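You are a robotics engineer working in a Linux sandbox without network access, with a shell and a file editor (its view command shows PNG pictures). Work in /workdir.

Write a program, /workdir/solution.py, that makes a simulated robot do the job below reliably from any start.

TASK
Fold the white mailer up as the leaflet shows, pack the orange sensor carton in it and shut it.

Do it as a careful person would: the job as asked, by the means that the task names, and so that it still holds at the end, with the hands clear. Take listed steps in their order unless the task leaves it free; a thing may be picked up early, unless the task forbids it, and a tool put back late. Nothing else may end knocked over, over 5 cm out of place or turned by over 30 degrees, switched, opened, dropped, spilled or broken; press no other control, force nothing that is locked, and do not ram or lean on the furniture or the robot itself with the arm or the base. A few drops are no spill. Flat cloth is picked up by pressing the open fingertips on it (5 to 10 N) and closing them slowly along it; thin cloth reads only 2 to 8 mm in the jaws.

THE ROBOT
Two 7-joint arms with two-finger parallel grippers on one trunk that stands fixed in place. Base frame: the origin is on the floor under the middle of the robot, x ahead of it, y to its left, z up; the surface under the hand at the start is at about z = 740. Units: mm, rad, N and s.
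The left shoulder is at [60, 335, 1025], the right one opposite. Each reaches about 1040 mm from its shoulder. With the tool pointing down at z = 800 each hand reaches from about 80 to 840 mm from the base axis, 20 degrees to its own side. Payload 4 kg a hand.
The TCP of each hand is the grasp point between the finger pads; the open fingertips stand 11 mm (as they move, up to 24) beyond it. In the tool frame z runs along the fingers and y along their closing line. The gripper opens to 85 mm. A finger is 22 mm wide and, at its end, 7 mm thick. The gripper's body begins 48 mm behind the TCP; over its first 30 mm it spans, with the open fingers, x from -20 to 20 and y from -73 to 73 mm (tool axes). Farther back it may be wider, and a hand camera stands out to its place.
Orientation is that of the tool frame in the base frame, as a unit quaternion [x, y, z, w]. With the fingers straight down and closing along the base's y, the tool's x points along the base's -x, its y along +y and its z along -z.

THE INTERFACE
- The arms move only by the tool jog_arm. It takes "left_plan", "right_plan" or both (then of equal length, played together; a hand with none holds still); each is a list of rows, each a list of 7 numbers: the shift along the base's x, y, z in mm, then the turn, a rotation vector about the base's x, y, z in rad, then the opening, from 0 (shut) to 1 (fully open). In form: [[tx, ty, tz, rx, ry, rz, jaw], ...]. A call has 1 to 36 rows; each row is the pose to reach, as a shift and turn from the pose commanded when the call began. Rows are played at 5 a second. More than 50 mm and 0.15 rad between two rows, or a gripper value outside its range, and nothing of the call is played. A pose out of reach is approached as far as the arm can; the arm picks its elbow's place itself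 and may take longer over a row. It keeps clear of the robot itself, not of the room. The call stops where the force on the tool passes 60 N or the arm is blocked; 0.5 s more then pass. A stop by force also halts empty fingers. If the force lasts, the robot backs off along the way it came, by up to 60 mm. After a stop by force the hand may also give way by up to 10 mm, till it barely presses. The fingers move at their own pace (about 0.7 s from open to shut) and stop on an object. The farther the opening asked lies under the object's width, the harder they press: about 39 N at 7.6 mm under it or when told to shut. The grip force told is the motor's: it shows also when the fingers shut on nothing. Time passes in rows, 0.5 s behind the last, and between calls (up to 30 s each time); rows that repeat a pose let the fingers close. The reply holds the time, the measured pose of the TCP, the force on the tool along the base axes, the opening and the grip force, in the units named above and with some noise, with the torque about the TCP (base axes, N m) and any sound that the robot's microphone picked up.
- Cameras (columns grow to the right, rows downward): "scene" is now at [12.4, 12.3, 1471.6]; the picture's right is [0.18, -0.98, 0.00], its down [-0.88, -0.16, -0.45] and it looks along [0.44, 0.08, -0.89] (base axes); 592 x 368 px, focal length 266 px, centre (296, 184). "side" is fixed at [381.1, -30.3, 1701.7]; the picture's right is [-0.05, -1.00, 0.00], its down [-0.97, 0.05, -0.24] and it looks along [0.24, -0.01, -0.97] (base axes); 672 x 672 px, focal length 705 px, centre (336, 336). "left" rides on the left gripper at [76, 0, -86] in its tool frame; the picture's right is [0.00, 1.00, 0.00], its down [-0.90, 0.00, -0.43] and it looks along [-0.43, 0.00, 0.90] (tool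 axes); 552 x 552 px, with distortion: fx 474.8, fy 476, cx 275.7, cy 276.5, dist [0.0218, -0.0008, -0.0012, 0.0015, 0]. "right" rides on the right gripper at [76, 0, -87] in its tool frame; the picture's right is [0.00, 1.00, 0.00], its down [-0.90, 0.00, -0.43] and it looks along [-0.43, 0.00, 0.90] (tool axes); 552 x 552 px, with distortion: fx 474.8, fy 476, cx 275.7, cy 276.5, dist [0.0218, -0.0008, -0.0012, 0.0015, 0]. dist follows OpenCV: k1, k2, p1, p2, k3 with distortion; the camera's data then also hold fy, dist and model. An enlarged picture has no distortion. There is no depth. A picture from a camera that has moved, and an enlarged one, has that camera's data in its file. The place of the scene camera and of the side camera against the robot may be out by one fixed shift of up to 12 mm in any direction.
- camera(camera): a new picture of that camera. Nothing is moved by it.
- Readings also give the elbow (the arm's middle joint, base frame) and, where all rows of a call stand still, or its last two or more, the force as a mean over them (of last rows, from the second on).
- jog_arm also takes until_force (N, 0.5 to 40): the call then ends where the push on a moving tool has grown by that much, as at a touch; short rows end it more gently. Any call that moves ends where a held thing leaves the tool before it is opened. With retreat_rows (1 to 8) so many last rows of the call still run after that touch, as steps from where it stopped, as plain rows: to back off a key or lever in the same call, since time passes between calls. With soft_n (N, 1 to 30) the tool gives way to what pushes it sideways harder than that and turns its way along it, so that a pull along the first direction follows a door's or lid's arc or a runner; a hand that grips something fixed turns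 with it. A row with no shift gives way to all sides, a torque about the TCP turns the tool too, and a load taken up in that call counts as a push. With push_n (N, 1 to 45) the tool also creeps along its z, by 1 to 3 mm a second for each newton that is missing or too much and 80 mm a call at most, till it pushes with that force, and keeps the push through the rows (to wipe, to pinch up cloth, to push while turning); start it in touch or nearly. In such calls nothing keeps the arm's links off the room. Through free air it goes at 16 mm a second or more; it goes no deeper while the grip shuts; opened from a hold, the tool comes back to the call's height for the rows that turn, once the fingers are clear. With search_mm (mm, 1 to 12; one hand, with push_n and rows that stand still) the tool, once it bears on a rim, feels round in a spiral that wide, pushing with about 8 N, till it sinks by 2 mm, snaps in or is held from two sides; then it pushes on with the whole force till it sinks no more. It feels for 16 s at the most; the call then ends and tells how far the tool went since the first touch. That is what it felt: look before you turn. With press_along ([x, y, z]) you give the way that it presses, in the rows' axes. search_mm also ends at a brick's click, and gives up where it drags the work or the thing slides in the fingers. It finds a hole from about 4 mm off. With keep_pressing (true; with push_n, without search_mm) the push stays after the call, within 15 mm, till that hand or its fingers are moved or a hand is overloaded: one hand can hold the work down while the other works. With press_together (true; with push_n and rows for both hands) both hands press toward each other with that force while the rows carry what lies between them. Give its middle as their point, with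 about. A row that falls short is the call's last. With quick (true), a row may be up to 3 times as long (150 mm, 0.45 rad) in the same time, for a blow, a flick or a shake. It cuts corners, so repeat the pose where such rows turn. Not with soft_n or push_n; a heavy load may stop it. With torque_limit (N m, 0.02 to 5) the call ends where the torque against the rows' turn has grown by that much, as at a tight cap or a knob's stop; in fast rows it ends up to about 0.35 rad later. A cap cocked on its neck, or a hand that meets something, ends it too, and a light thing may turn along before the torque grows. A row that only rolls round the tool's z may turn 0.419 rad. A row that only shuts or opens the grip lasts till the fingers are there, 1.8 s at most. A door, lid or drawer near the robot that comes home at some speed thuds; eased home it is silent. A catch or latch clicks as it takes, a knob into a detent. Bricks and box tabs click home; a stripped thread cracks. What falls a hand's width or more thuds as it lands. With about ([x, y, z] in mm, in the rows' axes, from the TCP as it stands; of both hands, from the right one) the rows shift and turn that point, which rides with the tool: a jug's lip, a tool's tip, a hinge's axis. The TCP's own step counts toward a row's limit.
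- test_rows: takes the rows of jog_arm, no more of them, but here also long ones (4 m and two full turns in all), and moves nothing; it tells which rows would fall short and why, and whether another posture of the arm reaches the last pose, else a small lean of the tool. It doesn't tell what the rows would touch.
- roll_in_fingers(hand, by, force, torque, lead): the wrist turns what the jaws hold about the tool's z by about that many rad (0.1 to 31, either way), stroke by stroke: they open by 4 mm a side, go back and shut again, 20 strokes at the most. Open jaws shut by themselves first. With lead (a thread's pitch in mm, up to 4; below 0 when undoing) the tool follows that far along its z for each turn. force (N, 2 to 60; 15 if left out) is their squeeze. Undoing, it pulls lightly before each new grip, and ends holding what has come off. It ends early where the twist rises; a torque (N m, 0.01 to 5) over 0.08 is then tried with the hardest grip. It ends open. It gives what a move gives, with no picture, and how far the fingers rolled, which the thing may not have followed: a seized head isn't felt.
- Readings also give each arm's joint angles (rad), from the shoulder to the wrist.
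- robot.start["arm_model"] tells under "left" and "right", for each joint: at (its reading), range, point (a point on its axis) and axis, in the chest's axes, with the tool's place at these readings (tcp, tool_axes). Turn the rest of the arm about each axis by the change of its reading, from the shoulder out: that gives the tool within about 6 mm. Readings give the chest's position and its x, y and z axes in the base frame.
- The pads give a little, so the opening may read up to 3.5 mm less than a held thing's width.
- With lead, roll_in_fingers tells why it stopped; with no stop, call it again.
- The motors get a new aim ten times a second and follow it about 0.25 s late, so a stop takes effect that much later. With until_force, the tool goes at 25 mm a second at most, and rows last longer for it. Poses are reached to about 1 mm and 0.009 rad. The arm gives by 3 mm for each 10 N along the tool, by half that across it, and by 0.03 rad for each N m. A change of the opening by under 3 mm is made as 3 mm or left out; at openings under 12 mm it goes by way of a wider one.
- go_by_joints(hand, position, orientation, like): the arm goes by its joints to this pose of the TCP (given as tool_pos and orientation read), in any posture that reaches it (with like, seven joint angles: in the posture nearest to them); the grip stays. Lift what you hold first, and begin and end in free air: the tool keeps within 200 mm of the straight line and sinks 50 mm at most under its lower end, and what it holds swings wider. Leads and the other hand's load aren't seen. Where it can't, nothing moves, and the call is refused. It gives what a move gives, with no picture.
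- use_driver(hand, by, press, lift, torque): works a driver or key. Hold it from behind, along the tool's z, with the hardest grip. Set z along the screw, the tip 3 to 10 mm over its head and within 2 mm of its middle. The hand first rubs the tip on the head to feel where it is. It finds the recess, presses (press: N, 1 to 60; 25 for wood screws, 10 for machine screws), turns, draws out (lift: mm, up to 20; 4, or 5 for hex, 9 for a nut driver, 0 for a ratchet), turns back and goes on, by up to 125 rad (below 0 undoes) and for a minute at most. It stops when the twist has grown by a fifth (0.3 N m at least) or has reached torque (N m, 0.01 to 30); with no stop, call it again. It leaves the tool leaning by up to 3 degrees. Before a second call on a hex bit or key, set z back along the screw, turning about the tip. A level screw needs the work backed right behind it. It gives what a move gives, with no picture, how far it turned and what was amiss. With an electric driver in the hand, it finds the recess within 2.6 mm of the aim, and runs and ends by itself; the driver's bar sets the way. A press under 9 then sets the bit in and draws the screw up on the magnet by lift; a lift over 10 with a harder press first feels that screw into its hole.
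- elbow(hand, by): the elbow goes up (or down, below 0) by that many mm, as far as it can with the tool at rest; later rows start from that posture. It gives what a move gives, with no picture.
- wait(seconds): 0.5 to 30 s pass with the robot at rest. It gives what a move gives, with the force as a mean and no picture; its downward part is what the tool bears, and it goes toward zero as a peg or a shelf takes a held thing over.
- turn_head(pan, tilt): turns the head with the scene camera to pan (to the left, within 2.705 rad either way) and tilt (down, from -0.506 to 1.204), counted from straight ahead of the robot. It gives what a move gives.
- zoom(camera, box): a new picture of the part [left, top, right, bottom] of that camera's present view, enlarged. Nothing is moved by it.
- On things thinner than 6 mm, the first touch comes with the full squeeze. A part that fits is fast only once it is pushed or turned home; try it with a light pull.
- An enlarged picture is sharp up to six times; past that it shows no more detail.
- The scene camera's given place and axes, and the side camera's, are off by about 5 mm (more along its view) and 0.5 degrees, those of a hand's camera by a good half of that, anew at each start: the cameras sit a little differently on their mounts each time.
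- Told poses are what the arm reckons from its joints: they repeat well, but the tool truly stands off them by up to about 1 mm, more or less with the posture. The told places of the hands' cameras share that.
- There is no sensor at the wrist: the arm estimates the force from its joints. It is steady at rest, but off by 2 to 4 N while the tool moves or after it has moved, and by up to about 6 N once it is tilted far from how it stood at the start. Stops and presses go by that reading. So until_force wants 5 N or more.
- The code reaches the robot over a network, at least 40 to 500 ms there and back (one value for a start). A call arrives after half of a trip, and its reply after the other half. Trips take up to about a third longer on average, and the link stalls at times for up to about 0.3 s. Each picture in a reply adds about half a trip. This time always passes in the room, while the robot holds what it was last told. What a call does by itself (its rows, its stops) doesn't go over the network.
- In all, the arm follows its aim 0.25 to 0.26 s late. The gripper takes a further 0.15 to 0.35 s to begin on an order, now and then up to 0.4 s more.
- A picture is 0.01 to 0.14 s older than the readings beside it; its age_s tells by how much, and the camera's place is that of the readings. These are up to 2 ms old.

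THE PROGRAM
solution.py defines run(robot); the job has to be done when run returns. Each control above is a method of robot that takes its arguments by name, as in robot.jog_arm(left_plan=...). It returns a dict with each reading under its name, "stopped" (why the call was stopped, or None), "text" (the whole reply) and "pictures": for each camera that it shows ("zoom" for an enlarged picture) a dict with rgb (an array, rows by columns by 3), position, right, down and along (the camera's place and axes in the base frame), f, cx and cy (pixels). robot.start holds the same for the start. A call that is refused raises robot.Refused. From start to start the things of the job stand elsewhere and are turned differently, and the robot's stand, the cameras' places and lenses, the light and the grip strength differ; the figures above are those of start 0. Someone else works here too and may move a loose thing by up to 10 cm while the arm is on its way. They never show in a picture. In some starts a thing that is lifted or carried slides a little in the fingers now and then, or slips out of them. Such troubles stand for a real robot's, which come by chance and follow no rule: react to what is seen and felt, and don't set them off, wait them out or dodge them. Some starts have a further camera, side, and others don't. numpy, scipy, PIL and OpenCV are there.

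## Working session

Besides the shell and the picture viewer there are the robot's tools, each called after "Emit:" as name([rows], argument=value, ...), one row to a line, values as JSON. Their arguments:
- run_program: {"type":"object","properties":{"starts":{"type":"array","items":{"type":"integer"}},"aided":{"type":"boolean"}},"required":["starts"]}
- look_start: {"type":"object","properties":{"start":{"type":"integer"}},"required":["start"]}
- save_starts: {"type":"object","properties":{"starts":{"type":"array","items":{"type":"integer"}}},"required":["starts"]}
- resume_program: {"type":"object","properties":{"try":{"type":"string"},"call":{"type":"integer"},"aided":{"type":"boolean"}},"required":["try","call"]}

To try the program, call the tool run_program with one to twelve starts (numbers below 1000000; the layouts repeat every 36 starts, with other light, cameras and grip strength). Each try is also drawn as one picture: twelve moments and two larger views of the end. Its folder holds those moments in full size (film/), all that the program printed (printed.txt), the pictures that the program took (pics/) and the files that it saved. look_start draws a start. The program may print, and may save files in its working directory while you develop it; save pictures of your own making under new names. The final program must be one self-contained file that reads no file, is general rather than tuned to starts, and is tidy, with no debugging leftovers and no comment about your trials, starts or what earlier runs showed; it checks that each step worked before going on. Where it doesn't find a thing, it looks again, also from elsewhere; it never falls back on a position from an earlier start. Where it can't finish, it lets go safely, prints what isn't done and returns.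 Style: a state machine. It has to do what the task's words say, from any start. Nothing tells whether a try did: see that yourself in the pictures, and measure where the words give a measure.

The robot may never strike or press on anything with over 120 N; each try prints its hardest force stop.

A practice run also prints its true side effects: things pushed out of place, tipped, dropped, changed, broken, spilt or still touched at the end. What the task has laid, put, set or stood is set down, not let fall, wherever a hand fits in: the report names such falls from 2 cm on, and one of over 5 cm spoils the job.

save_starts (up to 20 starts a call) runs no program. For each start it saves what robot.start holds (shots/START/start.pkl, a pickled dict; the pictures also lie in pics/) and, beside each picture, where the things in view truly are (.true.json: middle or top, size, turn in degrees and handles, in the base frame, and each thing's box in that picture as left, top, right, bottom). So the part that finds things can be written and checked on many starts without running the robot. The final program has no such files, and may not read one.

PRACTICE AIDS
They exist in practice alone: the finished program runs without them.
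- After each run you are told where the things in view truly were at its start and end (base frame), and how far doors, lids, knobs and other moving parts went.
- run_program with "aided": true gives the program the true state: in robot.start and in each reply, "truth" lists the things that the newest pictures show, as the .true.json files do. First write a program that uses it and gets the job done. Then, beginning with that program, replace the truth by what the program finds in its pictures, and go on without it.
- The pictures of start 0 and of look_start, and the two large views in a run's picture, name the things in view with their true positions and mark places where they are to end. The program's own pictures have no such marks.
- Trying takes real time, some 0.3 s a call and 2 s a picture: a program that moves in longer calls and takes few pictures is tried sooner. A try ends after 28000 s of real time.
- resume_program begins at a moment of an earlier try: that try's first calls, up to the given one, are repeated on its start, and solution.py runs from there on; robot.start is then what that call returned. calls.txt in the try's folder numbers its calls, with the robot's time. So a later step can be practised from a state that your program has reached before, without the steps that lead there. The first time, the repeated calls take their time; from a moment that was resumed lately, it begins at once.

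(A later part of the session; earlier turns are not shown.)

```bash
cd /workdir && awk '$2>700 && $2<800' runs/077_start203/calls.txt | tr '\n' ';'; echo; ls runs/077_start203/pics | grep -v json | tail -32 | tr '\n' ' '; sed -n 1,200p src/e_watch.py
```

```text
316 703.8 s jog_arm;317 705.0 s jog_arm;318 706.4 s jog_arm;319 707.7 s jog_arm;320 709.4 s jog_arm;321 712.0 s jog_arm;322 716.0 s jog_arm;323 716.1 s zoom;324 717.1 s zoom;325 722.0 s jog_arm;326 722.1 s zoom;327 725.4 s jog_arm;328 726.8 s jog_arm;329 727.0 s zoom;330 731.0 s jog_arm;331 731.1 s camera;332 733.6 s jog_arm;333 735.7 s jog_arm;334 737.3 s jog_arm;335 740.0 s jog_arm;336 744.0 s jog_arm;337 744.1 s zoom;338 744.5 s zoom;339 749.2 s jog_arm;340 749.4 s zoom;341 752.6 s jog_arm;342 753.8 s jog_arm;343 754.0 s zoom;344 756.4 s jog_arm;345 756.6 s camera;346 759.0 s jog_arm;347 760.8 s jog_arm;348 763.1 s jog_arm;349 764.0 s jog_arm;350 769.7 s jog_arm;351 772.0 s jog_arm;352 773.6 s jog_arm;353 775.2 s jog_arm;354 776.3 s jog_arm;355 778.5 s jog_arm;356 780.3 s jog_arm;357 783.0 s jog_arm;358 786.9 s jog_arm;359 787.1 s zoom;360 788.7 s zoom;361 794.0 s jog_arm;362 794.2 s zoom;363 798.0 s jog_arm;
239_zoom.png 261_zoom.png 262_zoom.png 265_zoom.png 268_zoom.png 290_zoom.png 291_zoom.png 293_zoom.png 296_zoom.png 329_zoom.png 330_zoom.png 332_zoom.png 336_zoom.png 369_zoom.png 370_zoom.png 372_zoom.png 376_zoom.png 378_left.png 384_zoom.png 385_zoom.png 387_zoom.png 390_zoom.png 392_left.png 407_zoom.png 408_zoom.png 410_zoom.png 431_zoom.png 434_zoom.png 444_zoom.png 446_zoom.png 449_zoom.png 477_right.png class Eyes:
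    """Finds the mailer and the carton, mostly with the head's camera."""

    TILT = 1.02
    TABLE = vec((150, 0, TABLE_Z), (1050, 0, TABLE_Z), (520, -540, TABLE_Z), (520, 540, TABLE_Z))

    def __init__(self, body):
        self.body, self.wide, self.hand = body, None, None
        self.fixes = {camera: np.zeros(6) for camera in ("scene", *SIDES)}

    def turn(self, pan):
        self.body.call("turn_head", pan=pan, tilt=self.TILT)
        self.wide = Camera(self.body.call("camera", camera="scene")["pictures"]["scene"])

    def view(self, points, border=0):
        """An enlarged view of these points and a border in mm."""
        pixels = self.wide.project(points)
        border *= self.wide.scale(points.mean(0))
        low = np.clip(pixels.min(0) - border, 0, self.wide.size - 40)
        high = np.clip(pixels.max(0) + border, low + 30, self.wide.size)
        picture = self.body.call("zoom", camera="scene", box=[int(v) for v in (*low, *high)])["pictures"]["zoom"]
        return View(Camera(picture, self.fixes["scene"]), np.r_[self.body.balls(LEFT), self.body.balls(RIGHT)])

    def hand_view(self, side):
        pose = self.body.pose(side)
        picture = self.body.call("camera", camera=HAND[side])["pictures"][HAND[side]]
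        return View(Camera(picture, self.fixes[side], pose.axes), hand_balls(pose)[FINGER_BALLS])

    def things(self):
        """The flat blank and the carton, wherever they lie."""
        for pan in (0, 0.35, -0.35):
            self.turn(pan)
            score, frame = search_mailer(self.view(self.TABLE), Mailer(Frame(500, 0, 0)), rad(np.arange(0, 360, 6)))
            if score > 0.4:
                blank = fit_frame(self.view(Mailer(frame).cloud(), 25), Mailer(frame), (16, 12, 8, 5, 4))
                if carton := self.carton(blank, None):
                    return blank, carton
        raise Setback("the flat mailer and the carton are not both to be seen")

    def calibrate(self, blank, side, hand_views):
        """Finds how the head's camera and this hand's really sit, from the blank as both show it."""
        view = self.view(blank.cloud(), 25)
        if fit_frame(view, blank, (16, 12, 8, 5, 4)).frame.offset(blank.frame) > 4:
            raise Setback("the mailer was moved while it was measured")
        scene_fix, hand_fix, blank, share = fit_mounts(view, hand_views, blank)
        if share < 0.7:
            raise Setback("the cameras disagree about the mailer")
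        self.hand, self.fixes["scene"], self.fixes[side] = side, scene_fix, hand_fix
        return blank

    def mailer(self, expected, other, side, least_share, fixed):
        """The mailer as the head or this hand sees it now; other holds the angles that its hinges may have instead."""
        shapes = [expected] + [expected.bent(other)] * bool(other)
        loose = [name for name in HINGES if name[0] != "ridge" and name not in fixed]
        hinges = [name for name in loose if name in other]
        hand_view = side and self.hand_view(side)

        def fit(frame, names):
            view = hand_view or self.view(np.concatenate([shape.moved(frame).cloud() for shape in shapes]), 40)
            return fit_mailer(view, [shape.moved(frame) for shape in shapes], names)

        def attempts():
            yield expected.frame, hinges
            view, yaws = hand_view or self.view(self.TABLE), expected.frame.yaw + rad(np.arange(-60, 61, 3))
            frame = max((search_mailer(view, shape, yaws) for shape in shapes), key=lambda entry: entry[0])[1]
            yield frame, hinges
            yield frame, loose

        for attempt in attempts():
            with suppress(Setback):
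                found, share = fit(*attempt)
                if share > least_share:
                    return found
        raise Setback("the mailer is not to be made out")

    def glance(self, expected, hinges):
        """The mailer's exact place while a hand is at it; the named hinges may have given a little."""
        view = self.view(expected.cloud(), 40)
        if len(view.rims(expected)[0]) < 40:
            return expected
        found, share = fit_bends(view, expected, (10, 6, 4, 3, 2), 6, hinges)
        if share < 0.55:
            raise Setback("the mailer is no longer where it was")
        return found

    def carton(self, mailer, last, side=None):
        """The carton, or None; it is sought where it was last, then all over the view of the head or of this hand."""
        known = (last or mailer).frame
        hand_view = side and self.hand_view(side)
        for anywhere in (False, True)[last is None:]:
            near = spot_carton(hand_view or self.view(self.TABLE), known.origin) if anywhere else known.origin
            if near is None:
                continue
            carton, quality = fit_carton(hand_view or self.view(near[None], 110), mailer, near)
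            if quality > 0.75:
                yaw = known.yaw + wrap(2 * (carton.frame.yaw - known.yaw)) / 2
                return carton._replace(frame=Frame(*carton.frame.origin[:2], yaw))
        return None
```

```bash
cd /workdir && python3 -c "
from PIL import Image
a=[Image.open(f'runs/077_start203/pics/{n}.png').convert('RGB') for n in ('378_left','392_left','370_zoom','385_zoom')]
W=Image.new('RGB',(1104,1104))
for i,im in enumerate(a): W.paste(im.resize((552,552)),((i%2)*552,(i//2)*552))
W.save('/tmp/v.png')
"; cat runs/077_start203/pics/378_left.json; echo; cat runs/077_start203/pics/392_left.json; grep -n "def go" -A48 src/c_arm.py | head -150
```

```text
{"position": [749.8, 116.8, 934.1], "right": [0.0112, -0.9999, -0.0035], "down": [-0.9046, -0.0115, 0.4262], "along": [-0.4262, -0.0016, -0.9046], "f": 474.8, "cx": 275.7, "cy": 276.5, "fy": 476.0, "dist": [0.0218, -0.0008, -0.0012, 0.0015, 0], "model": "radial", "age_s": 0.054}
{"position": [699.2, 165.0, 933.6], "right": [-0.0157, -0.9999, 0.0002], "down": [-0.9032, 0.0142, 0.4289], "along": [-0.4288, 0.0066, -0.9033], "f": 474.8, "cx": 275.7, "cy": 276.5, "fy": 476.0, "dist": [0.0218, -0.0008, -0.0012, 0.0015, 0], "model": "radial", "age_s": 0.035}149:    def go(self, side, way, step=30, **options):
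150-        return self.go_both({side: way}, step, **options)
151-
152:    def go_both(self, ways, step=30, turn=0.12, **options):
153-        """Moves the hands through their poses in step; returns whether they got to the end without a touch."""
154-        rows = self.cut_into_rows(ways, step, turn)
155-        while rows:
156-            batch = []
157-            for row in rows[:36]:
158-                if any(np.linalg.norm(rotvec(row[s].axes @ self.aim[s].axes.T)) > 2.9 for s in ways):
159-                    break
160-                batch.append(row)
161-            plans = {HAND[s] + "_plan": [self.plan_row(s, row[s]) for row in batch] for s in ways}
162-            reply = self.call("jog_arm", **plans, **options)
163-            if reply["stopped"]:
164-                rows = rows[self.note_stop(batch, reply["stopped"]):]
165-                if "as much as was asked" in reply["stopped"]:
166-                    return False
167-                if "left the tool" not in reply["stopped"]:
168-                    raise Setback(reply["stopped"].split(";")[0])
169-            else:
170-                self.aim.update(batch[-1])
171-                rows = rows[len(batch):]
172-                if "short by" in reply["text"]:
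173-                    for side in ways:
174-                        self.settle(side)
175-                    raise OutOfReach("a pose was out of reach")
176-        return True
177-
178-    def cut_into_rows(self, ways, step, turn):
179-        rows, last = [], {s: self.aim[s] for s in ways}
180-        for i in range(max(map(len, ways.values()))):
181-            goal = {s: way[min(i, len(way) - 1)] for s, way in ways.items()}
182-            count = max(max(np.linalg.norm(goal[s].at - last[s].at) / step,
183-                            np.linalg.norm(rotvec(goal[s].axes @ last[s].axes.T)) / turn) for s in ways)
184-            count = max(1, int(np.ceil(count - 1e-6)))
185-            rows += [{s: between(last[s], goal[s], (k + 1) / count) for s in ways} for k in range(count)]
186-            last = goal
187-        return rows
188-
189-    def plan_row(self, side, pose):
190-        aim = self.aim[side]
191-        return np.r_[pose.at - aim.at, rotvec(pose.axes @ aim.axes.T), np.clip(pose.jaw / FULL_OPENING, 0, 1)].tolist()
192-
193-    def note_stop(self, batch, reason):
194-        """A stop leaves both hands aiming at where they are; returns how many rows were played in full."""
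195-        row = re.search(r"row (\d+)", reason)
196-        played = min(int(row.group(1)) if row else len(batch), len(batch)) - 1
197-        self.aim.update(batch[played])
198-        for side in SIDES:
199-            self.settle(side)
200-        return played
```

View /tmp/v.png

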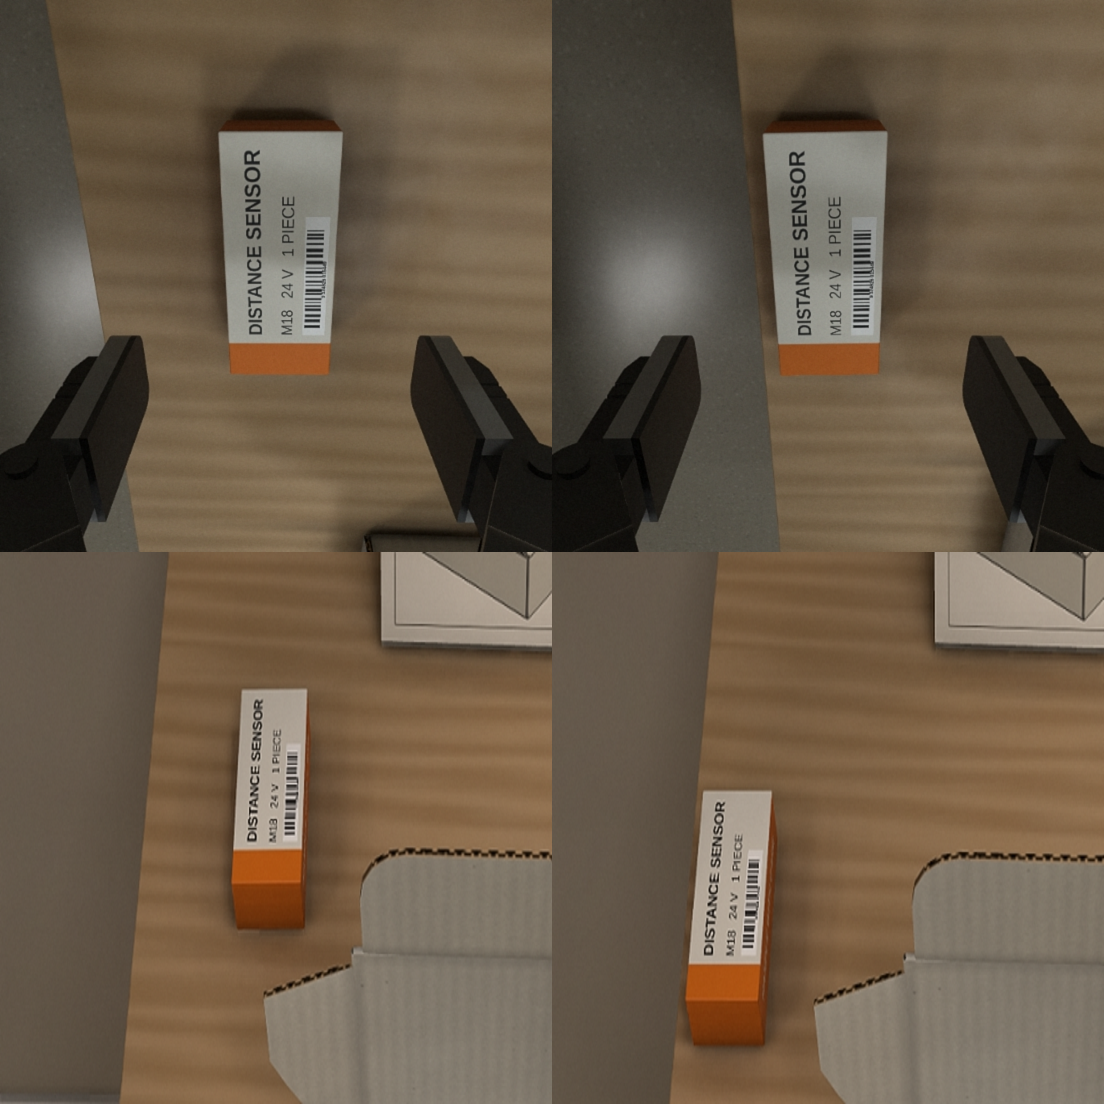

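Emit:
run_program(starts=[204,205,206,207,208,209,210,211,212,213,214,215])

```text
start 204: the program ran to its end; ended at 898 s after 404 calls; force stops 0; side effects: none; picture: runs/078_start204/film.png
truly, at the start (base frame, mm): white mailer middle [539.0, 4.0, 741.0], turned 66.0 degrees; orange sensor carton middle [444.0, 228.0, 754.0], turned 163.0 degrees; white mailer inside top [535.0, 6.0, 743.0], turned 66.0 degrees; white mailer left inner wall middle [467.0, -158.0, 741.0], turned to -0.0 degrees (shut 90.0, open 0.0); white mailer left wall top middle [479.0, -130.0, 741.0], turned to -0.0 degrees (shut 90.0, open 0.0); white mailer left front ear middle [566.0, -125.0, 741.0], turned to -0.0 degrees (shut 90.0, open 0.0); white mailer left outer wall middle [492.0, -102.0, 741.0], turned to -0.0 degrees (shut 90.0, open 0.0); white mailer right lid wing middle [434.0, 156.0, 741.0], turned to 0.0 degrees (shut 90.0, open 0.0); white mailer right back ear middle [511.0, 134.0, 741.0], turned to 0.0 degrees (shut 90.0, open 0.0); white mailer left back ear middle [424.0, -63.0, 741.0], turned to 0.0 degrees (shut 90.0, open 0.0); white mailer right inner wall middle [610.0, 166.0, 741.0], turned to -0.0 degrees (shut 90.0, open 0.0); white mailer right wall top middle [598.0, 139.0, 741.0], turned to -0.0 degrees (shut 90.0, open 0.0); white mailer front wall middle [611.0, -28.0, 741.0], turned to 0.0 degrees (shut 90.0, open 0.0); white mailer right outer wall middle [585.0, 110.0, 741.0], turned to -0.0 degrees (shut 90.0, open 0.0); white mailer lid middle [395.0, 67.0, 741.0], turned to -0.0 degrees (shut 90.0, open 0.0); white mailer back wall middle [466.0, 36.0, 741.0], turned to -0.0 degrees (shut 90.0, open 0.0)
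truly, at the end (base frame, mm): white mailer middle [430.0, 16.0, 741.0], turned -90.0 degrees; orange sensor carton middle [428.0, 25.0, 757.0], turned -90.0 degrees; white mailer inside top [434.0, 16.0, 743.0], turned -90.0 degrees; white mailer left wall top middle [431.0, 101.0, 796.0], turned to 93.2 degrees (shut 90.0, open 0.0); white mailer left outer wall middle [431.0, 104.0, 769.0], turned to 89.5 degrees (shut 90.0, open 0.0); white mailer left front ear middle [401.0, 101.0, 768.0], turned to 89.4 degrees (shut 90.0, open 0.0); white mailer left inner wall middle [431.0, 97.0, 769.0], turned to 86.0 degrees (shut 90.0, open 0.0); white mailer left back ear middle [459.0, 101.0, 767.0], turned to 89.4 degrees (shut 90.0, open 0.0); white mailer left lid wing middle [431.0, 88.0, 775.0], turned to 103.2 degrees (shut 90.0, open 0.0); white mailer right wall top middle [429.0, -69.0, 796.0], turned to 92.6 degrees (shut 90.0, open 0.0); white mailer right outer wall middle [429.0, -73.0, 769.0], turned to 89.5 degrees (shut 90.0, open 0.0); white mailer right front ear middle [400.0, -69.0, 768.0], turned to 89.4 degrees (shut 90.0, open 0.0); white mailer right inner wall middle [429.0, -66.0, 770.0], turned to 86.7 degrees (shut 90.0, open 0.0); white mailer right back ear middle [458.0, -70.0, 767.0], turned to 89.4 degrees (shut 90.0, open 0.0); white mailer right lid wing middle [430.0, -57.0, 775.0], turned to 103.1 degrees (shut 90.0, open 0.0)
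truly, parts that move: white mailer left inner wall turns from 90 (shut) to 0 (open) degrees: -0 at the start, -0 to 109.7 on the way, 86 at the end; white mailer left wall top turns from 90 (shut) to 0 (open) degrees: -0 at the start, -2.3 to 94.7 on the way, 93.2 at the end; white mailer left front ear turns from 90 (shut) to 0 (open) degrees: -0 at the start, -50 to 172 on the way, 89.4 at the end; white mailer left outer wall turns from 90 (shut) to 0 (open) degrees: -0 at the start, -0.5 to 90.5 on the way, 89.5 at the end; white mailer right lid wing turns from 90 (shut) to 0 (open) degrees: 0 at the start, 0 to 172 on the way, 103.1 at the end; white mailer right back ear turns from 90 (shut) to 0 (open) degrees: 0 at the start, -31.4 to 172 on the way, 89.4 at the end; white mailer left back ear turns from 90 (shut) to 0 (open) degrees: 0 at the start, -31.4 to 172 on the way, 89.4 at the end; white mailer right inner wall turns from 90 (shut) to 0 (open) degrees: -0 at the start, -0 to 109.6 on the way, 86.7 at the end
The carton is packed and the mailer is shut.

start 205: the program ran to its end; ended at 887 s after 415 calls; force stops 0; side effects: none; picture: runs/078_start205/film.png
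truly, at the start (base frame, mm): white mailer middle [635.0, -168.0, 741.0], turned -59.0 degrees; orange sensor carton middle [518.0, 163.0, 754.0], turned 124.0 degrees; white mailer inside top [638.0, -166.0, 743.0], turned -59.0 degrees; white mailer left inner wall middle [545.0, -15.0, 741.0], turned to -0.0 degrees (shut 90.0, open 0.0); white mailer left wall top middle [560.0, -41.0, 741.0], turned to -0.0 degrees (shut 90.0, open 0.0); white mailer left outer wall middle [576.0, -68.0, 741.0], turned to -0.0 degrees (shut 90.0, open 0.0); white mailer left back ear middle [647.0, -36.0, 741.0], turned to 0.0 degrees (shut 90.0, open 0.0); white mailer right front ear middle [622.0, -299.0, 741.0], turned to -0.0 degrees (shut 90.0, open 0.0); white mailer front wall middle [567.0, -207.0, 741.0], turned to 0.0 degrees (shut 90.0, open 0.0); white mailer left front ear middle [513.0, -114.0, 741.0], turned to -0.0 degrees (shut 90.0, open 0.0); white mailer left lid wing middle [721.0, -4.0, 741.0], turned to 0.0 degrees (shut 90.0, open 0.0); white mailer right outer wall middle [694.0, -267.0, 741.0], turned to -0.0 degrees (shut 90.0, open 0.0); white mailer right wall top middle [709.0, -294.0, 741.0], turned to -0.0 degrees (shut 90.0, open 0.0); white mailer back wall middle [703.0, -127.0, 741.0], turned to -0.0 degrees (shut 90.0, open 0.0); white mailer right inner wall middle [725.0, -320.0, 741.0], turned to -0.0 degrees (shut 90.0, open 0.0); white mailer lid middle [770.0, -88.0, 741.0], turned to -0.0 degrees (shut 90.0, open 0.0)
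truly, at the end (base frame, mm): white mailer middle [433.0, 5.0, 741.0], turned -88.0 degrees; orange sensor carton middle [431.0, 12.0, 757.0], turned -88.0 degrees; white mailer inside top [437.0, 5.0, 743.0], turned -88.0 degrees; white mailer left wall top middle [431.0, 90.0, 796.0], turned to 92.2 degrees (shut 90.0, open 0.0); white mailer right wall top middle [436.0, -81.0, 796.0], turned to 92.8 degrees (shut 90.0, open 0.0); white mailer left outer wall middle [431.0, 93.0, 769.0], turned to 89.5 degrees (shut 90.0, open 0.0); white mailer left front ear middle [401.0, 89.0, 768.0], turned to 89.4 degrees (shut 90.0, open 0.0); white mailer left back ear middle [459.0, 91.0, 767.0], turned to 89.4 degrees (shut 90.0, open 0.0); white mailer left inner wall middle [431.0, 86.0, 770.0], turned to 87.0 degrees (shut 90.0, open 0.0); white mailer right outer wall middle [436.0, -84.0, 769.0], turned to 89.5 degrees (shut 90.0, open 0.0); white mailer left lid wing middle [432.0, 77.0, 775.0], turned to 103.2 degrees (shut 90.0, open 0.0); white mailer right front ear middle [407.0, -81.0, 768.0], turned to 89.4 degrees (shut 90.0, open 0.0); white mailer right inner wall middle [436.0, -77.0, 769.0], turned to 86.4 degrees (shut 90.0, open 0.0); white mailer right back ear middle [465.0, -80.0, 767.0], turned to 89.4 degrees (shut 90.0, open 0.0); white mailer right lid wing middle [437.0, -68.0, 775.0], turned to 103.0 degrees (shut 90.0, open 0.0)
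truly, parts that move: white mailer left inner wall turns from 90 (shut) to 0 (open) degrees: -0 at the start, -0 to 109.3 on the way, 87 at the end; white mailer left wall top turns from 90 (shut) to 0 (open) degrees: -0 at the start, -2.6 to 94.8 on the way, 92.2 at the end; white mailer left outer wall turns from 90 (shut) to 0 (open) degrees: -0 at the start, -0.1 to 90.6 on the way, 89.5 at the end; white mailer left back ear turns from 90 (shut) to 0 (open) degrees: 0 at the start, -39.1 to 172 on the way, 89.4 at the end; white mailer right front ear turns from 90 (shut) to 0 (open) degrees: -0 at the start, -47.6 to 172 on the way, 89.4 at the end; white mailer front wall turns from 90 (shut) to 0 (open) degrees: 0 at the start, 0 to 153.5 on the way, 89.3 at the end; white mailer left front ear turns from 90 (shut) to 0 (open) degrees: -0 at the start, -47.6 to 172 on the way, 89.4 at the end; white mailer left lid wing turns from 90 (shut) to 0 (open) degrees: 0 at the start, 0 to 172 on the way, 103.2 at the end
The carton is packed and the mailer is shut.

start 206: the program ran to its end; ended at 1036 s after 417 calls; force stops 0; side effects: none; picture: runs/078_start206/film.png
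truly, at the start (base frame, mm): white mailer middle [590.0, -76.0, 741.0], turned -143.0 degrees; orange sensor carton middle [374.0, 71.0, 754.0], turned 21.0 degrees; white mailer inside top [593.0, -79.0, 743.0], turned -143.0 degrees; white mailer right inner wall middle [449.0, -182.0, 741.0], turned to -0.0 degrees (shut 90.0, open 0.0); white mailer right back ear middle [551.0, -202.0, 741.0], turned to 0.0 degrees (shut 90.0, open 0.0); white mailer right wall top middle [473.0, -164.0, 741.0], turned to -0.0 degrees (shut 90.0, open 0.0); white mailer right outer wall middle [497.0, -145.0, 741.0], turned to -0.0 degrees (shut 90.0, open 0.0); white mailer right lid wing middle [607.0, -260.0, 741.0], turned to 0.0 degrees (shut 90.0, open 0.0); white mailer right front ear middle [458.0, -78.0, 741.0], turned to -0.0 degrees (shut 90.0, open 0.0); white mailer back wall middle [638.0, -139.0, 741.0], turned to -0.0 degrees (shut 90.0, open 0.0); white mailer left front ear middle [630.0, 50.0, 741.0], turned to -0.0 degrees (shut 90.0, open 0.0); white mailer lid middle [684.0, -201.0, 741.0], turned to -0.0 degrees (shut 90.0, open 0.0); white mailer front wall middle [543.0, -13.0, 741.0], turned to 0.0 degrees (shut 90.0, open 0.0); white mailer tuck flap middle [728.0, -260.0, 741.0], turned to -0.0 degrees (shut 90.0, open 0.0); white mailer left outer wall middle [683.0, -6.0, 741.0], turned to -0.0 degrees (shut 90.0, open 0.0); mailer leaflet middle [858.0, 236.0, 873.0], turned -45.0 degrees
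truly, at the end (base frame, mm): white mailer middle [430.0, 13.0, 741.0], turned -93.0 degrees; orange sensor carton middle [428.0, 22.0, 757.0], turned -93.0 degrees; white mailer inside top [434.0, 12.0, 743.0], turned -93.0 degrees; white mailer left wall top middle [435.0, 98.0, 796.0], turned to 93.5 degrees (shut 90.0, open 0.0); white mailer left outer wall middle [435.0, 101.0, 769.0], turned to 89.5 degrees (shut 90.0, open 0.0); white mailer left front ear middle [406.0, 99.0, 768.0], turned to 89.4 degrees (shut 90.0, open 0.0); white mailer left inner wall middle [435.0, 94.0, 769.0], turned to 85.8 degrees (shut 90.0, open 0.0); white mailer right wall top middle [425.0, -73.0, 796.0], turned to 92.5 degrees (shut 90.0, open 0.0); white mailer left back ear middle [464.0, 96.0, 767.0], turned to 89.4 degrees (shut 90.0, open 0.0); white mailer left lid wing middle [435.0, 85.0, 775.0], turned to 103.2 degrees (shut 90.0, open 0.0); white mailer right outer wall middle [425.0, -76.0, 769.0], turned to 89.5 degrees (shut 90.0, open 0.0); white mailer right back ear middle [454.0, -74.0, 767.0], turned to 89.4 degrees (shut 90.0, open 0.0); white mailer right inner wall middle [426.0, -69.0, 770.0], turned to 86.8 degrees (shut 90.0, open 0.0); white mailer right front ear middle [396.0, -71.0, 768.0], turned to 89.4 degrees (shut 90.0, open 0.0); white mailer right lid wing middle [427.0, -60.0, 775.0], turned to 103.1 degrees (shut 90.0, open 0.0)
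truly, parts that move: white mailer right inner wall turns from 90 (shut) to 0 (open) degrees: -0 at the start, -0 to 111.1 on the way, 86.8 at the end; white mailer right back ear turns from 90 (shut) to 0 (open) degrees: 0 at the start, -32.7 to 172 on the way, 89.4 at the end; white mailer right wall top turns from 90 (shut) to 0 (open) degrees: -0 at the start, -2.4 to 95.6 on the way, 92.5 at the end; white mailer right outer wall turns from 90 (shut) to 0 (open) degrees: -0 at the start, -0 to 91 on the way, 89.5 at the end; white mailer right lid wing turns from 90 (shut) to 0 (open) degrees: 0 at the start, 0 to 172 on the way, 103.1 at the end; white mailer right front ear turns from 90 (shut) to 0 (open) degrees: -0 at the start, -50.2 to 172 on the way, 89.4 at the end; white mailer back wall turns from 90 (shut) to 0 (open) degrees: -0 at the start, -0.1 to 149.4 on the way, 91.1 at the end; white mailer left front ear turns from 90 (shut) to 0 (open) degrees: -0 at the start, -50.2 to 172 on the way, 89.4 at the end
Setback while trying to see how the mailer stands: the mailer is not to be made out
Setback while trying to see how the mailer stands: the mailer is not to be made out
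The carton is packed and the mailer is shut.

start 207: the program ran to its end; ended at 879 s after 403 calls; force stops 0; side effects: none; picture: runs/078_start207/film.png
truly, at the start (base frame, mm): white mailer middle [484.0, -140.0, 741.0], turned 35.0 degrees; orange sensor carton middle [580.0, 130.0, 754.0], turned -137.0 degrees; white mailer inside top [481.0, -136.0, 743.0], turned 35.0 degrees; white mailer left front ear middle [441.0, -265.0, 741.0], turned to -0.0 degrees (shut 90.0, open 0.0); white mailer front wall middle [529.0, -204.0, 741.0], turned to 0.0 degrees (shut 90.0, open 0.0); white mailer left outer wall middle [389.0, -207.0, 741.0], turned to -0.0 degrees (shut 90.0, open 0.0); white mailer left wall top middle [364.0, -225.0, 741.0], turned to -0.0 degrees (shut 90.0, open 0.0); white mailer left inner wall middle [340.0, -242.0, 741.0], turned to -0.0 degrees (shut 90.0, open 0.0); white mailer right lid wing middle [472.0, 45.0, 741.0], turned to 0.0 degrees (shut 90.0, open 0.0); blue plug middle [563.0, -490.0, 746.0], turned -90.0 degrees; blue patch lead middle [462.0, -513.0, 742.0]; white mailer right front ear middle [616.0, -141.0, 741.0], turned to -0.0 degrees (shut 90.0, open 0.0); white mailer right back ear middle [526.0, -14.0, 741.0], turned to 0.0 degrees (shut 90.0, open 0.0); white mailer left back ear middle [351.0, -139.0, 741.0], turned to 0.0 degrees (shut 90.0, open 0.0); blue plug middle [587.0, -534.0, 746.0], turned -90.0 degrees; white mailer tuck flap middle [350.0, 48.0, 741.0], turned to -0.0 degrees (shut 90.0, open 0.0)
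truly, at the end (base frame, mm): white mailer middle [427.0, -25.0, 741.0], turned -90.0 degrees; orange sensor carton middle [426.0, -16.0, 757.0], turned -90.0 degrees; white mailer inside top [431.0, -25.0, 743.0], turned -90.0 degrees; blue patch lead middle [462.0, -513.0, 742.0]; blue plug middle [563.0, -490.0, 746.0], turned -90.0 degrees; green patch lead middle [462.0, -599.0, 742.0]; blue plug middle [587.0, -534.0, 746.0], turned -90.0 degrees; green plug middle [563.0, -576.0, 746.0], turned -90.0 degrees; white mailer right wall top middle [427.0, -110.0, 796.0], turned to 93.0 degrees (shut 90.0, open 0.0); white mailer right outer wall middle [427.0, -114.0, 769.0], turned to 89.5 degrees (shut 90.0, open 0.0); white mailer right front ear middle [398.0, -110.0, 768.0], turned to 89.4 degrees (shut 90.0, open 0.0); white mailer right inner wall middle [427.0, -107.0, 769.0], turned to 86.3 degrees (shut 90.0, open 0.0); white mailer right back ear middle [456.0, -110.0, 767.0], turned to 89.4 degrees (shut 90.0, open 0.0); white mailer right lid wing middle [428.0, -98.0, 775.0], turned to 103.1 degrees (shut 90.0, open 0.0); green plug middle [587.0, -620.0, 746.0], turned -90.0 degrees; yellow patch lead middle [462.0, -686.0, 742.0]
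truly, parts that move: white mailer left front ear turns from 90 (shut) to 0 (open) degrees: -0 at the start, -49.9 to 172 on the way, 89.4 at the end; white mailer front wall turns from 90 (shut) to 0 (open) degrees: 0 at the start, 0 to 154.1 on the way, 89.2 at the end; white mailer left outer wall turns from 90 (shut) to 0 (open) degrees: -0 at the start, -0.4 to 90.6 on the way, 89.5 at the end; white mailer left wall top turns from 90 (shut) to 0 (open) degrees: -0 at the start, -2.4 to 94.5 on the way, 92.1 at the end; white mailer left inner wall turns from 90 (shut) to 0 (open) degrees: -0 at the start, -0 to 110.5 on the way, 87.1 at the end; white mailer right lid wing turns from 90 (shut) to 0 (open) degrees: 0 at the start, 0 to 172 on the way, 103.1 at the end; white mailer right front ear turns from 90 (shut) to 0 (open) degrees: -0 at the start, -49.9 to 172 on the way, 89.4 at the end; white mailer right back ear turns from 90 (shut) to 0 (open) degrees: 0 at the start, -34.5 to 172 on the way, 89.4 at the end
The carton is packed and the mailer is shut.

start 208: the program ran to its end; ended at 932 s after 412 calls; force stops 0; side effects: none; picture: runs/078_start208/film.png
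truly, at the start (base frame, mm): white mailer middle [541.0, -94.0, 741.0], turned -95.0 degrees; orange sensor carton middle [611.0, 171.0, 754.0], turned -140.0 degrees; white mailer inside top [545.0, -95.0, 743.0], turned -95.0 degrees; white mailer right outer wall middle [531.0, -210.0, 741.0], turned to -0.0 degrees (shut 90.0, open 0.0); white mailer right wall top middle [528.0, -241.0, 741.0], turned to -0.0 degrees (shut 90.0, open 0.0); white mailer right front ear middle [454.0, -195.0, 741.0], turned to -0.0 degrees (shut 90.0, open 0.0); white mailer right inner wall middle [526.0, -271.0, 741.0], turned to -0.0 degrees (shut 90.0, open 0.0); white mailer right back ear middle [609.0, -208.0, 741.0], turned to 0.0 degrees (shut 90.0, open 0.0); white mailer front wall middle [463.0, -88.0, 741.0], turned to 0.0 degrees (shut 90.0, open 0.0); white mailer back wall middle [620.0, -101.0, 741.0], turned to -0.0 degrees (shut 90.0, open 0.0); white mailer right lid wing middle [689.0, -205.0, 741.0], turned to 0.0 degrees (shut 90.0, open 0.0); white mailer left inner wall middle [556.0, 82.0, 741.0], turned to -0.0 degrees (shut 90.0, open 0.0); white mailer lid middle [697.0, -108.0, 741.0], turned to -0.0 degrees (shut 90.0, open 0.0); white mailer left front ear middle [473.0, 19.0, 741.0], turned to -0.0 degrees (shut 90.0, open 0.0); white mailer left wall top middle [554.0, 52.0, 741.0], turned to -0.0 degrees (shut 90.0, open 0.0); white mailer left outer wall middle [551.0, 21.0, 741.0], turned to -0.0 degrees (shut 90.0, open 0.0)
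truly, at the end (base frame, mm): white mailer middle [444.0, -22.0, 741.0], turned -89.0 degrees; orange sensor carton middle [442.0, -13.0, 757.0], turned 91.0 degrees; white mailer inside top [448.0, -22.0, 743.0], turned -89.0 degrees; white mailer right wall top middle [446.0, -107.0, 796.0], turned to 92.2 degrees (shut 90.0, open 0.0); white mailer right outer wall middle [446.0, -111.0, 769.0], turned to 89.5 degrees (shut 90.0, open 0.0); white mailer right front ear middle [416.0, -108.0, 768.0], turned to 89.4 degrees (shut 90.0, open 0.0); white mailer right inner wall middle [446.0, -104.0, 770.0], turned to 87.0 degrees (shut 90.0, open 0.0); white mailer right back ear middle [474.0, -107.0, 767.0], turned to 89.4 degrees (shut 90.0, open 0.0); white mailer right lid wing middle [446.0, -95.0, 775.0], turned to 103.1 degrees (shut 90.0, open 0.0); white mailer left wall top middle [442.0, 63.0, 796.0], turned to 92.7 degrees (shut 90.0, open 0.0); white mailer left outer wall middle [442.0, 66.0, 769.0], turned to 89.5 degrees (shut 90.0, open 0.0); white mailer left front ear middle [412.0, 62.0, 768.0], turned to 89.4 degrees (shut 90.0, open 0.0); white mailer left inner wall middle [442.0, 59.0, 769.0], turned to 86.6 degrees (shut 90.0, open 0.0); white mailer left back ear middle [470.0, 63.0, 767.0], turned to 89.5 degrees (shut 90.0, open 0.0); white mailer left lid wing middle [443.0, 50.0, 775.0], turned to 103.2 degrees (shut 90.0, open 0.0)
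truly, parts that move: white mailer right outer wall turns from 90 (shut) to 0 (open) degrees: -0 at the start, -0.1 to 90.9 on the way, 89.5 at the end; white mailer right wall top turns from 90 (shut) to 0 (open) degrees: -0 at the start, -2.3 to 93.7 on the way, 92.2 at the end; white mailer right front ear turns from 90 (shut) to 0 (open) degrees: -0 at the start, -46.4 to 172 on the way, 89.4 at the end; white mailer right inner wall turns from 90 (shut) to 0 (open) degrees: -0 at the start, -0 to 108.9 on the way, 87 at the end; white mailer right back ear turns from 90 (shut) to 0 (open) degrees: 0 at the start, -41.5 to 172 on the way, 89.4 at the end; white mailer front wall turns from 90 (shut) to 0 (open) degrees: 0 at the start, 0 to 153.2 on the way, 89.2 at the end; white mailer back wall turns from 90 (shut) to 0 (open) degrees: -0 at the start, -0.1 to 151.7 on the way, 91.2 at the end; white mailer right lid wing turns from 90 (shut) to 0 (open) degrees: 0 at the start, 0 to 172 on the way, 103.1 at the end
The carton is packed and the mailer is shut.

start 209: the program ran to its end; ended at 861 s after 401 calls; force stops 0; side effects: none; picture: runs/078_start209/film.png
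truly, at the start (base frame, mm): white mailer middle [521.0, -5.0, 741.0], turned 165.0 degrees; orange sensor carton middle [542.0, 365.0, 754.0], turned -87.0 degrees; white mailer inside top [520.0, -9.0, 743.0], turned 165.0 degrees; white mailer back wall middle [501.0, -82.0, 741.0], turned to -0.0 degrees (shut 90.0, open 0.0); white mailer lid middle [482.0, -157.0, 741.0], turned to -0.0 degrees (shut 90.0, open 0.0); white mailer left back ear middle [606.0, -108.0, 741.0], turned to 0.0 degrees (shut 90.0, open 0.0); white mailer left lid wing middle [576.0, -182.0, 741.0], turned to 0.0 degrees (shut 90.0, open 0.0); white mailer left outer wall middle [634.0, -35.0, 741.0], turned to -0.0 degrees (shut 90.0, open 0.0); white mailer tuck flap middle [463.0, -228.0, 741.0], turned to -0.0 degrees (shut 90.0, open 0.0); white mailer right back ear middle [398.0, -53.0, 741.0], turned to 0.0 degrees (shut 90.0, open 0.0); white mailer right lid wing middle [388.0, -133.0, 741.0], turned to 0.0 degrees (shut 90.0, open 0.0); white mailer left wall top middle [664.0, -42.0, 741.0], turned to -0.0 degrees (shut 90.0, open 0.0); white mailer left inner wall middle [693.0, -50.0, 741.0], turned to -0.0 degrees (shut 90.0, open 0.0); white mailer front wall middle [541.0, 71.0, 741.0], turned to 0.0 degrees (shut 90.0, open 0.0); white mailer right outer wall middle [409.0, 24.0, 741.0], turned to -0.0 degrees (shut 90.0, open 0.0); white mailer left front ear middle [645.0, 43.0, 741.0], turned to -0.0 degrees (shut 90.0, open 0.0)
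truly, at the end (base frame, mm): white mailer middle [430.0, 15.0, 741.0], turned -90.0 degrees; orange sensor carton middle [428.0, 24.0, 757.0], turned -89.0 degrees; white mailer inside top [434.0, 15.0, 743.0], turned -90.0 degrees; white mailer left wall top middle [429.0, 100.0, 796.0], turned to 93.1 degrees (shut 90.0, open 0.0); white mailer left outer wall middle [429.0, 104.0, 769.0], turned to 89.5 degrees (shut 90.0, open 0.0); white mailer left front ear middle [399.0, 100.0, 768.0], turned to 89.4 degrees (shut 90.0, open 0.0); white mailer left inner wall middle [429.0, 96.0, 769.0], turned to 86.1 degrees (shut 90.0, open 0.0); white mailer left back ear middle [457.0, 100.0, 767.0], turned to 89.5 degrees (shut 90.0, open 0.0); white mailer left lid wing middle [430.0, 88.0, 775.0], turned to 103.2 degrees (shut 90.0, open 0.0); white mailer right wall top middle [430.0, -70.0, 796.0], turned to 93.0 degrees (shut 90.0, open 0.0); white mailer right outer wall middle [430.0, -73.0, 769.0], turned to 89.5 degrees (shut 90.0, open 0.0); white mailer right front ear middle [401.0, -70.0, 768.0], turned to 89.4 degrees (shut 90.0, open 0.0); white mailer right inner wall middle [430.0, -66.0, 769.0], turned to 86.3 degrees (shut 90.0, open 0.0); white mailer right back ear middle [459.0, -70.0, 767.0], turned to 89.4 degrees (shut 90.0, open 0.0); white mailer right lid wing middle [431.0, -57.0, 775.0], turned to 103.0 degrees (shut 90.0, open 0.0)
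truly, parts that move: white mailer back wall turns from 90 (shut) to 0 (open) degrees: -0 at the start, -0 to 149.8 on the way, 91.2 at the end; white mailer lid turns from 90 (shut) to 0 (open) degrees: -0 at the start, -8.9 to 91.4 on the way, 91.4 at the end; white mailer left back ear turns from 90 (shut) to 0 (open) degrees: 0 at the start, -34 to 172 on the way, 89.5 at the end; white mailer left lid wing turns from 90 (shut) to 0 (open) degrees: 0 at the start, 0 to 172 on the way, 103.2 at the end; white mailer left outer wall turns from 90 (shut) to 0 (open) degrees: -0 at the start, -2.2 to 90.6 on the way, 89.5 at the end; white mailer tuck flap turns from 90 (shut) to 0 (open) degrees: -0 at the start, -35.5 to 114.5 on the way, 88.1 at the end; white mailer right back ear turns from 90 (shut) to 0 (open) degrees: 0 at the start, -34 to 172 on the way, 89.4 at the end; white mailer right lid wing turns from 90 (shut) to 0 (open) degrees: 0 at the start, 0 to 172 on the way, 103 at the end
The carton is packed and the mailer is shut.

start 210: the program ran to its end; ended at 996 s after 403 calls; force stops 0; side effects: none; picture: runs/078_start210/film.png
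truly, at the start (base frame, mm): white mailer middle [552.0, -113.0, 741.0], turned -141.0 degrees; orange sensor carton middle [562.0, 132.0, 754.0], turned 100.0 degrees; white mailer inside top [555.0, -116.0, 743.0], turned -141.0 degrees; white mailer left front ear middle [586.0, 15.0, 741.0], turned to -0.0 degrees (shut 90.0, open 0.0); mailer leaflet middle [788.0, 214.0, 873.0], turned -44.0 degrees; white mailer right wall top middle [438.0, -206.0, 741.0], turned to -0.0 degrees (shut 90.0, open 0.0); white mailer right inner wall middle [415.0, -225.0, 741.0], turned to -0.0 degrees (shut 90.0, open 0.0); white mailer right outer wall middle [462.0, -187.0, 741.0], turned to -0.0 degrees (shut 90.0, open 0.0); white mailer right front ear middle [420.0, -121.0, 741.0], turned to -0.0 degrees (shut 90.0, open 0.0); white mailer front wall middle [503.0, -52.0, 741.0], turned to 0.0 degrees (shut 90.0, open 0.0); white mailer right back ear middle [518.0, -241.0, 741.0], turned to 0.0 degrees (shut 90.0, open 0.0); white mailer left wall top middle [666.0, -21.0, 741.0], turned to -0.0 degrees (shut 90.0, open 0.0); white mailer left inner wall middle [689.0, -2.0, 741.0], turned to -0.0 degrees (shut 90.0, open 0.0); white mailer left outer wall middle [642.0, -40.0, 741.0], turned to -0.0 degrees (shut 90.0, open 0.0); white mailer back wall middle [602.0, -175.0, 741.0], turned to -0.0 degrees (shut 90.0, open 0.0); white mailer right lid wing middle [576.0, -296.0, 741.0], turned to 0.0 degrees (shut 90.0, open 0.0)
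truly, at the end (base frame, mm): white mailer middle [445.0, -35.0, 741.0], turned -87.0 degrees; orange sensor carton middle [441.0, -24.0, 757.0], turned -87.0 degrees; white mailer inside top [449.0, -35.0, 743.0], turned -87.0 degrees; white mailer right wall top middle [449.0, -121.0, 796.0], turned to 93.1 degrees (shut 90.0, open 0.0); white mailer right outer wall middle [449.0, -124.0, 769.0], turned to 89.5 degrees (shut 90.0, open 0.0); white mailer right front ear middle [420.0, -122.0, 768.0], turned to 89.4 degrees (shut 90.0, open 0.0); white mailer right inner wall middle [449.0, -117.0, 769.0], turned to 86.2 degrees (shut 90.0, open 0.0); white mailer right lid wing middle [449.0, -108.0, 775.0], turned to 103.2 degrees (shut 90.0, open 0.0); white mailer right back ear middle [478.0, -119.0, 767.0], turned to 89.4 degrees (shut 90.0, open 0.0); white mailer left wall top middle [440.0, 50.0, 796.0], turned to 92.1 degrees (shut 90.0, open 0.0); white mailer left outer wall middle [440.0, 53.0, 769.0], turned to 89.5 degrees (shut 90.0, open 0.0); white mailer lid middle [445.0, -35.0, 794.0], turned to 91.4 degrees (shut 90.0, open 0.0); white mailer left front ear middle [411.0, 48.0, 768.0], turned to 89.4 degrees (shut 90.0, open 0.0); white mailer left back ear middle [468.0, 51.0, 767.0], turned to 89.4 degrees (shut 90.0, open 0.0); white mailer left inner wall middle [440.0, 46.0, 770.0], turned to 87.2 degrees (shut 90.0, open 0.0)
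truly, parts that move: white mailer left front ear turns from 90 (shut) to 0 (open) degrees: -0 at the start, -55.8 to 172 on the way, 89.4 at the end; white mailer right wall top turns from 90 (shut) to 0 (open) degrees: -0 at the start, -2.3 to 96.1 on the way, 93.1 at the end; white mailer right inner wall turns from 90 (shut) to 0 (open) degrees: -0 at the start, -0 to 111.2 on the way, 86.2 at the end; white mailer right outer wall turns from 90 (shut) to 0 (open) degrees: -0 at the start, -0.3 to 90.8 on the way, 89.5 at the end; white mailer right front ear turns from 90 (shut) to 0 (open) degrees: -0 at the start, -55.8 to 172 on the way, 89.4 at the end; white mailer front wall turns from 90 (shut) to 0 (open) degrees: 0 at the start, 0 to 155.8 on the way, 89.2 at the end; white mailer right back ear turns from 90 (shut) to 0 (open) degrees: 0 at the start, -41.2 to 172 on the way, 89.4 at the end; white mailer left wall top turns from 90 (shut) to 0 (open) degrees: -0 at the start, -2.3 to 94.2 on the way, 92.1 at the end
The carton is packed and the mailer is shut.

start 211: the program ran to its end; ended at 913 s after 401 calls; force stops 0; side effects: none; picture: runs/078_start211/film.png
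truly, at the start (base frame, mm): white mailer middle [527.0, -160.0, 741.0], turned -50.0 degrees; orange sensor carton middle [573.0, 131.0, 754.0], turned -37.0 degrees; white mailer inside top [530.0, -158.0, 743.0], turned -50.0 degrees; white mailer right front ear middle [537.0, -293.0, 741.0], turned to -0.0 degrees (shut 90.0, open 0.0); white mailer left inner wall middle [414.0, -25.0, 741.0], turned to -0.0 degrees (shut 90.0, open 0.0); white mailer front wall middle [467.0, -211.0, 741.0], turned to 0.0 degrees (shut 90.0, open 0.0); white mailer left back ear middle [518.0, -28.0, 741.0], turned to 0.0 degrees (shut 90.0, open 0.0); white mailer left wall top middle [433.0, -48.0, 741.0], turned to -0.0 degrees (shut 90.0, open 0.0); white mailer left lid wing middle [586.0, 15.0, 741.0], turned to 0.0 degrees (shut 90.0, open 0.0); white mailer left outer wall middle [453.0, -71.0, 741.0], turned to -0.0 degrees (shut 90.0, open 0.0); white mailer right outer wall middle [602.0, -249.0, 741.0], turned to -0.0 degrees (shut 90.0, open 0.0); white mailer right wall top middle [622.0, -273.0, 741.0], turned to -0.0 degrees (shut 90.0, open 0.0); white mailer left front ear middle [399.0, -128.0, 741.0], turned to -0.0 degrees (shut 90.0, open 0.0); white mailer right inner wall middle [641.0, -296.0, 741.0], turned to -0.0 degrees (shut 90.0, open 0.0); white mailer back wall middle [588.0, -110.0, 741.0], turned to -0.0 degrees (shut 90.0, open 0.0); white mailer lid middle [647.0, -60.0, 741.0], turned to -0.0 degrees (shut 90.0, open 0.0)
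truly, at the end (base frame, mm): white mailer middle [444.0, -41.0, 741.0], turned -90.0 degrees; orange sensor carton middle [443.0, -34.0, 757.0], turned 90.0 degrees; white mailer inside top [448.0, -41.0, 743.0], turned -90.0 degrees; white mailer right wall top middle [444.0, -126.0, 796.0], turned to 92.4 degrees (shut 90.0, open 0.0); white mailer right outer wall middle [444.0, -130.0, 769.0], turned to 89.5 degrees (shut 90.0, open 0.0); white mailer right front ear middle [415.0, -126.0, 768.0], turned to 89.4 degrees (shut 90.0, open 0.0); white mailer right inner wall middle [444.0, -122.0, 770.0], turned to 86.9 degrees (shut 90.0, open 0.0); white mailer right back ear middle [473.0, -126.0, 767.0], turned to 89.4 degrees (shut 90.0, open 0.0); white mailer right lid wing middle [445.0, -114.0, 775.0], turned to 103.1 degrees (shut 90.0, open 0.0); white mailer left wall top middle [445.0, 44.0, 796.0], turned to 91.8 degrees (shut 90.0, open 0.0); white mailer lid middle [445.0, -41.0, 794.0], turned to 91.5 degrees (shut 90.0, open 0.0); white mailer left outer wall middle [445.0, 47.0, 769.0], turned to 89.5 degrees (shut 90.0, open 0.0); white mailer left front ear middle [416.0, 44.0, 768.0], turned to 89.4 degrees (shut 90.0, open 0.0)
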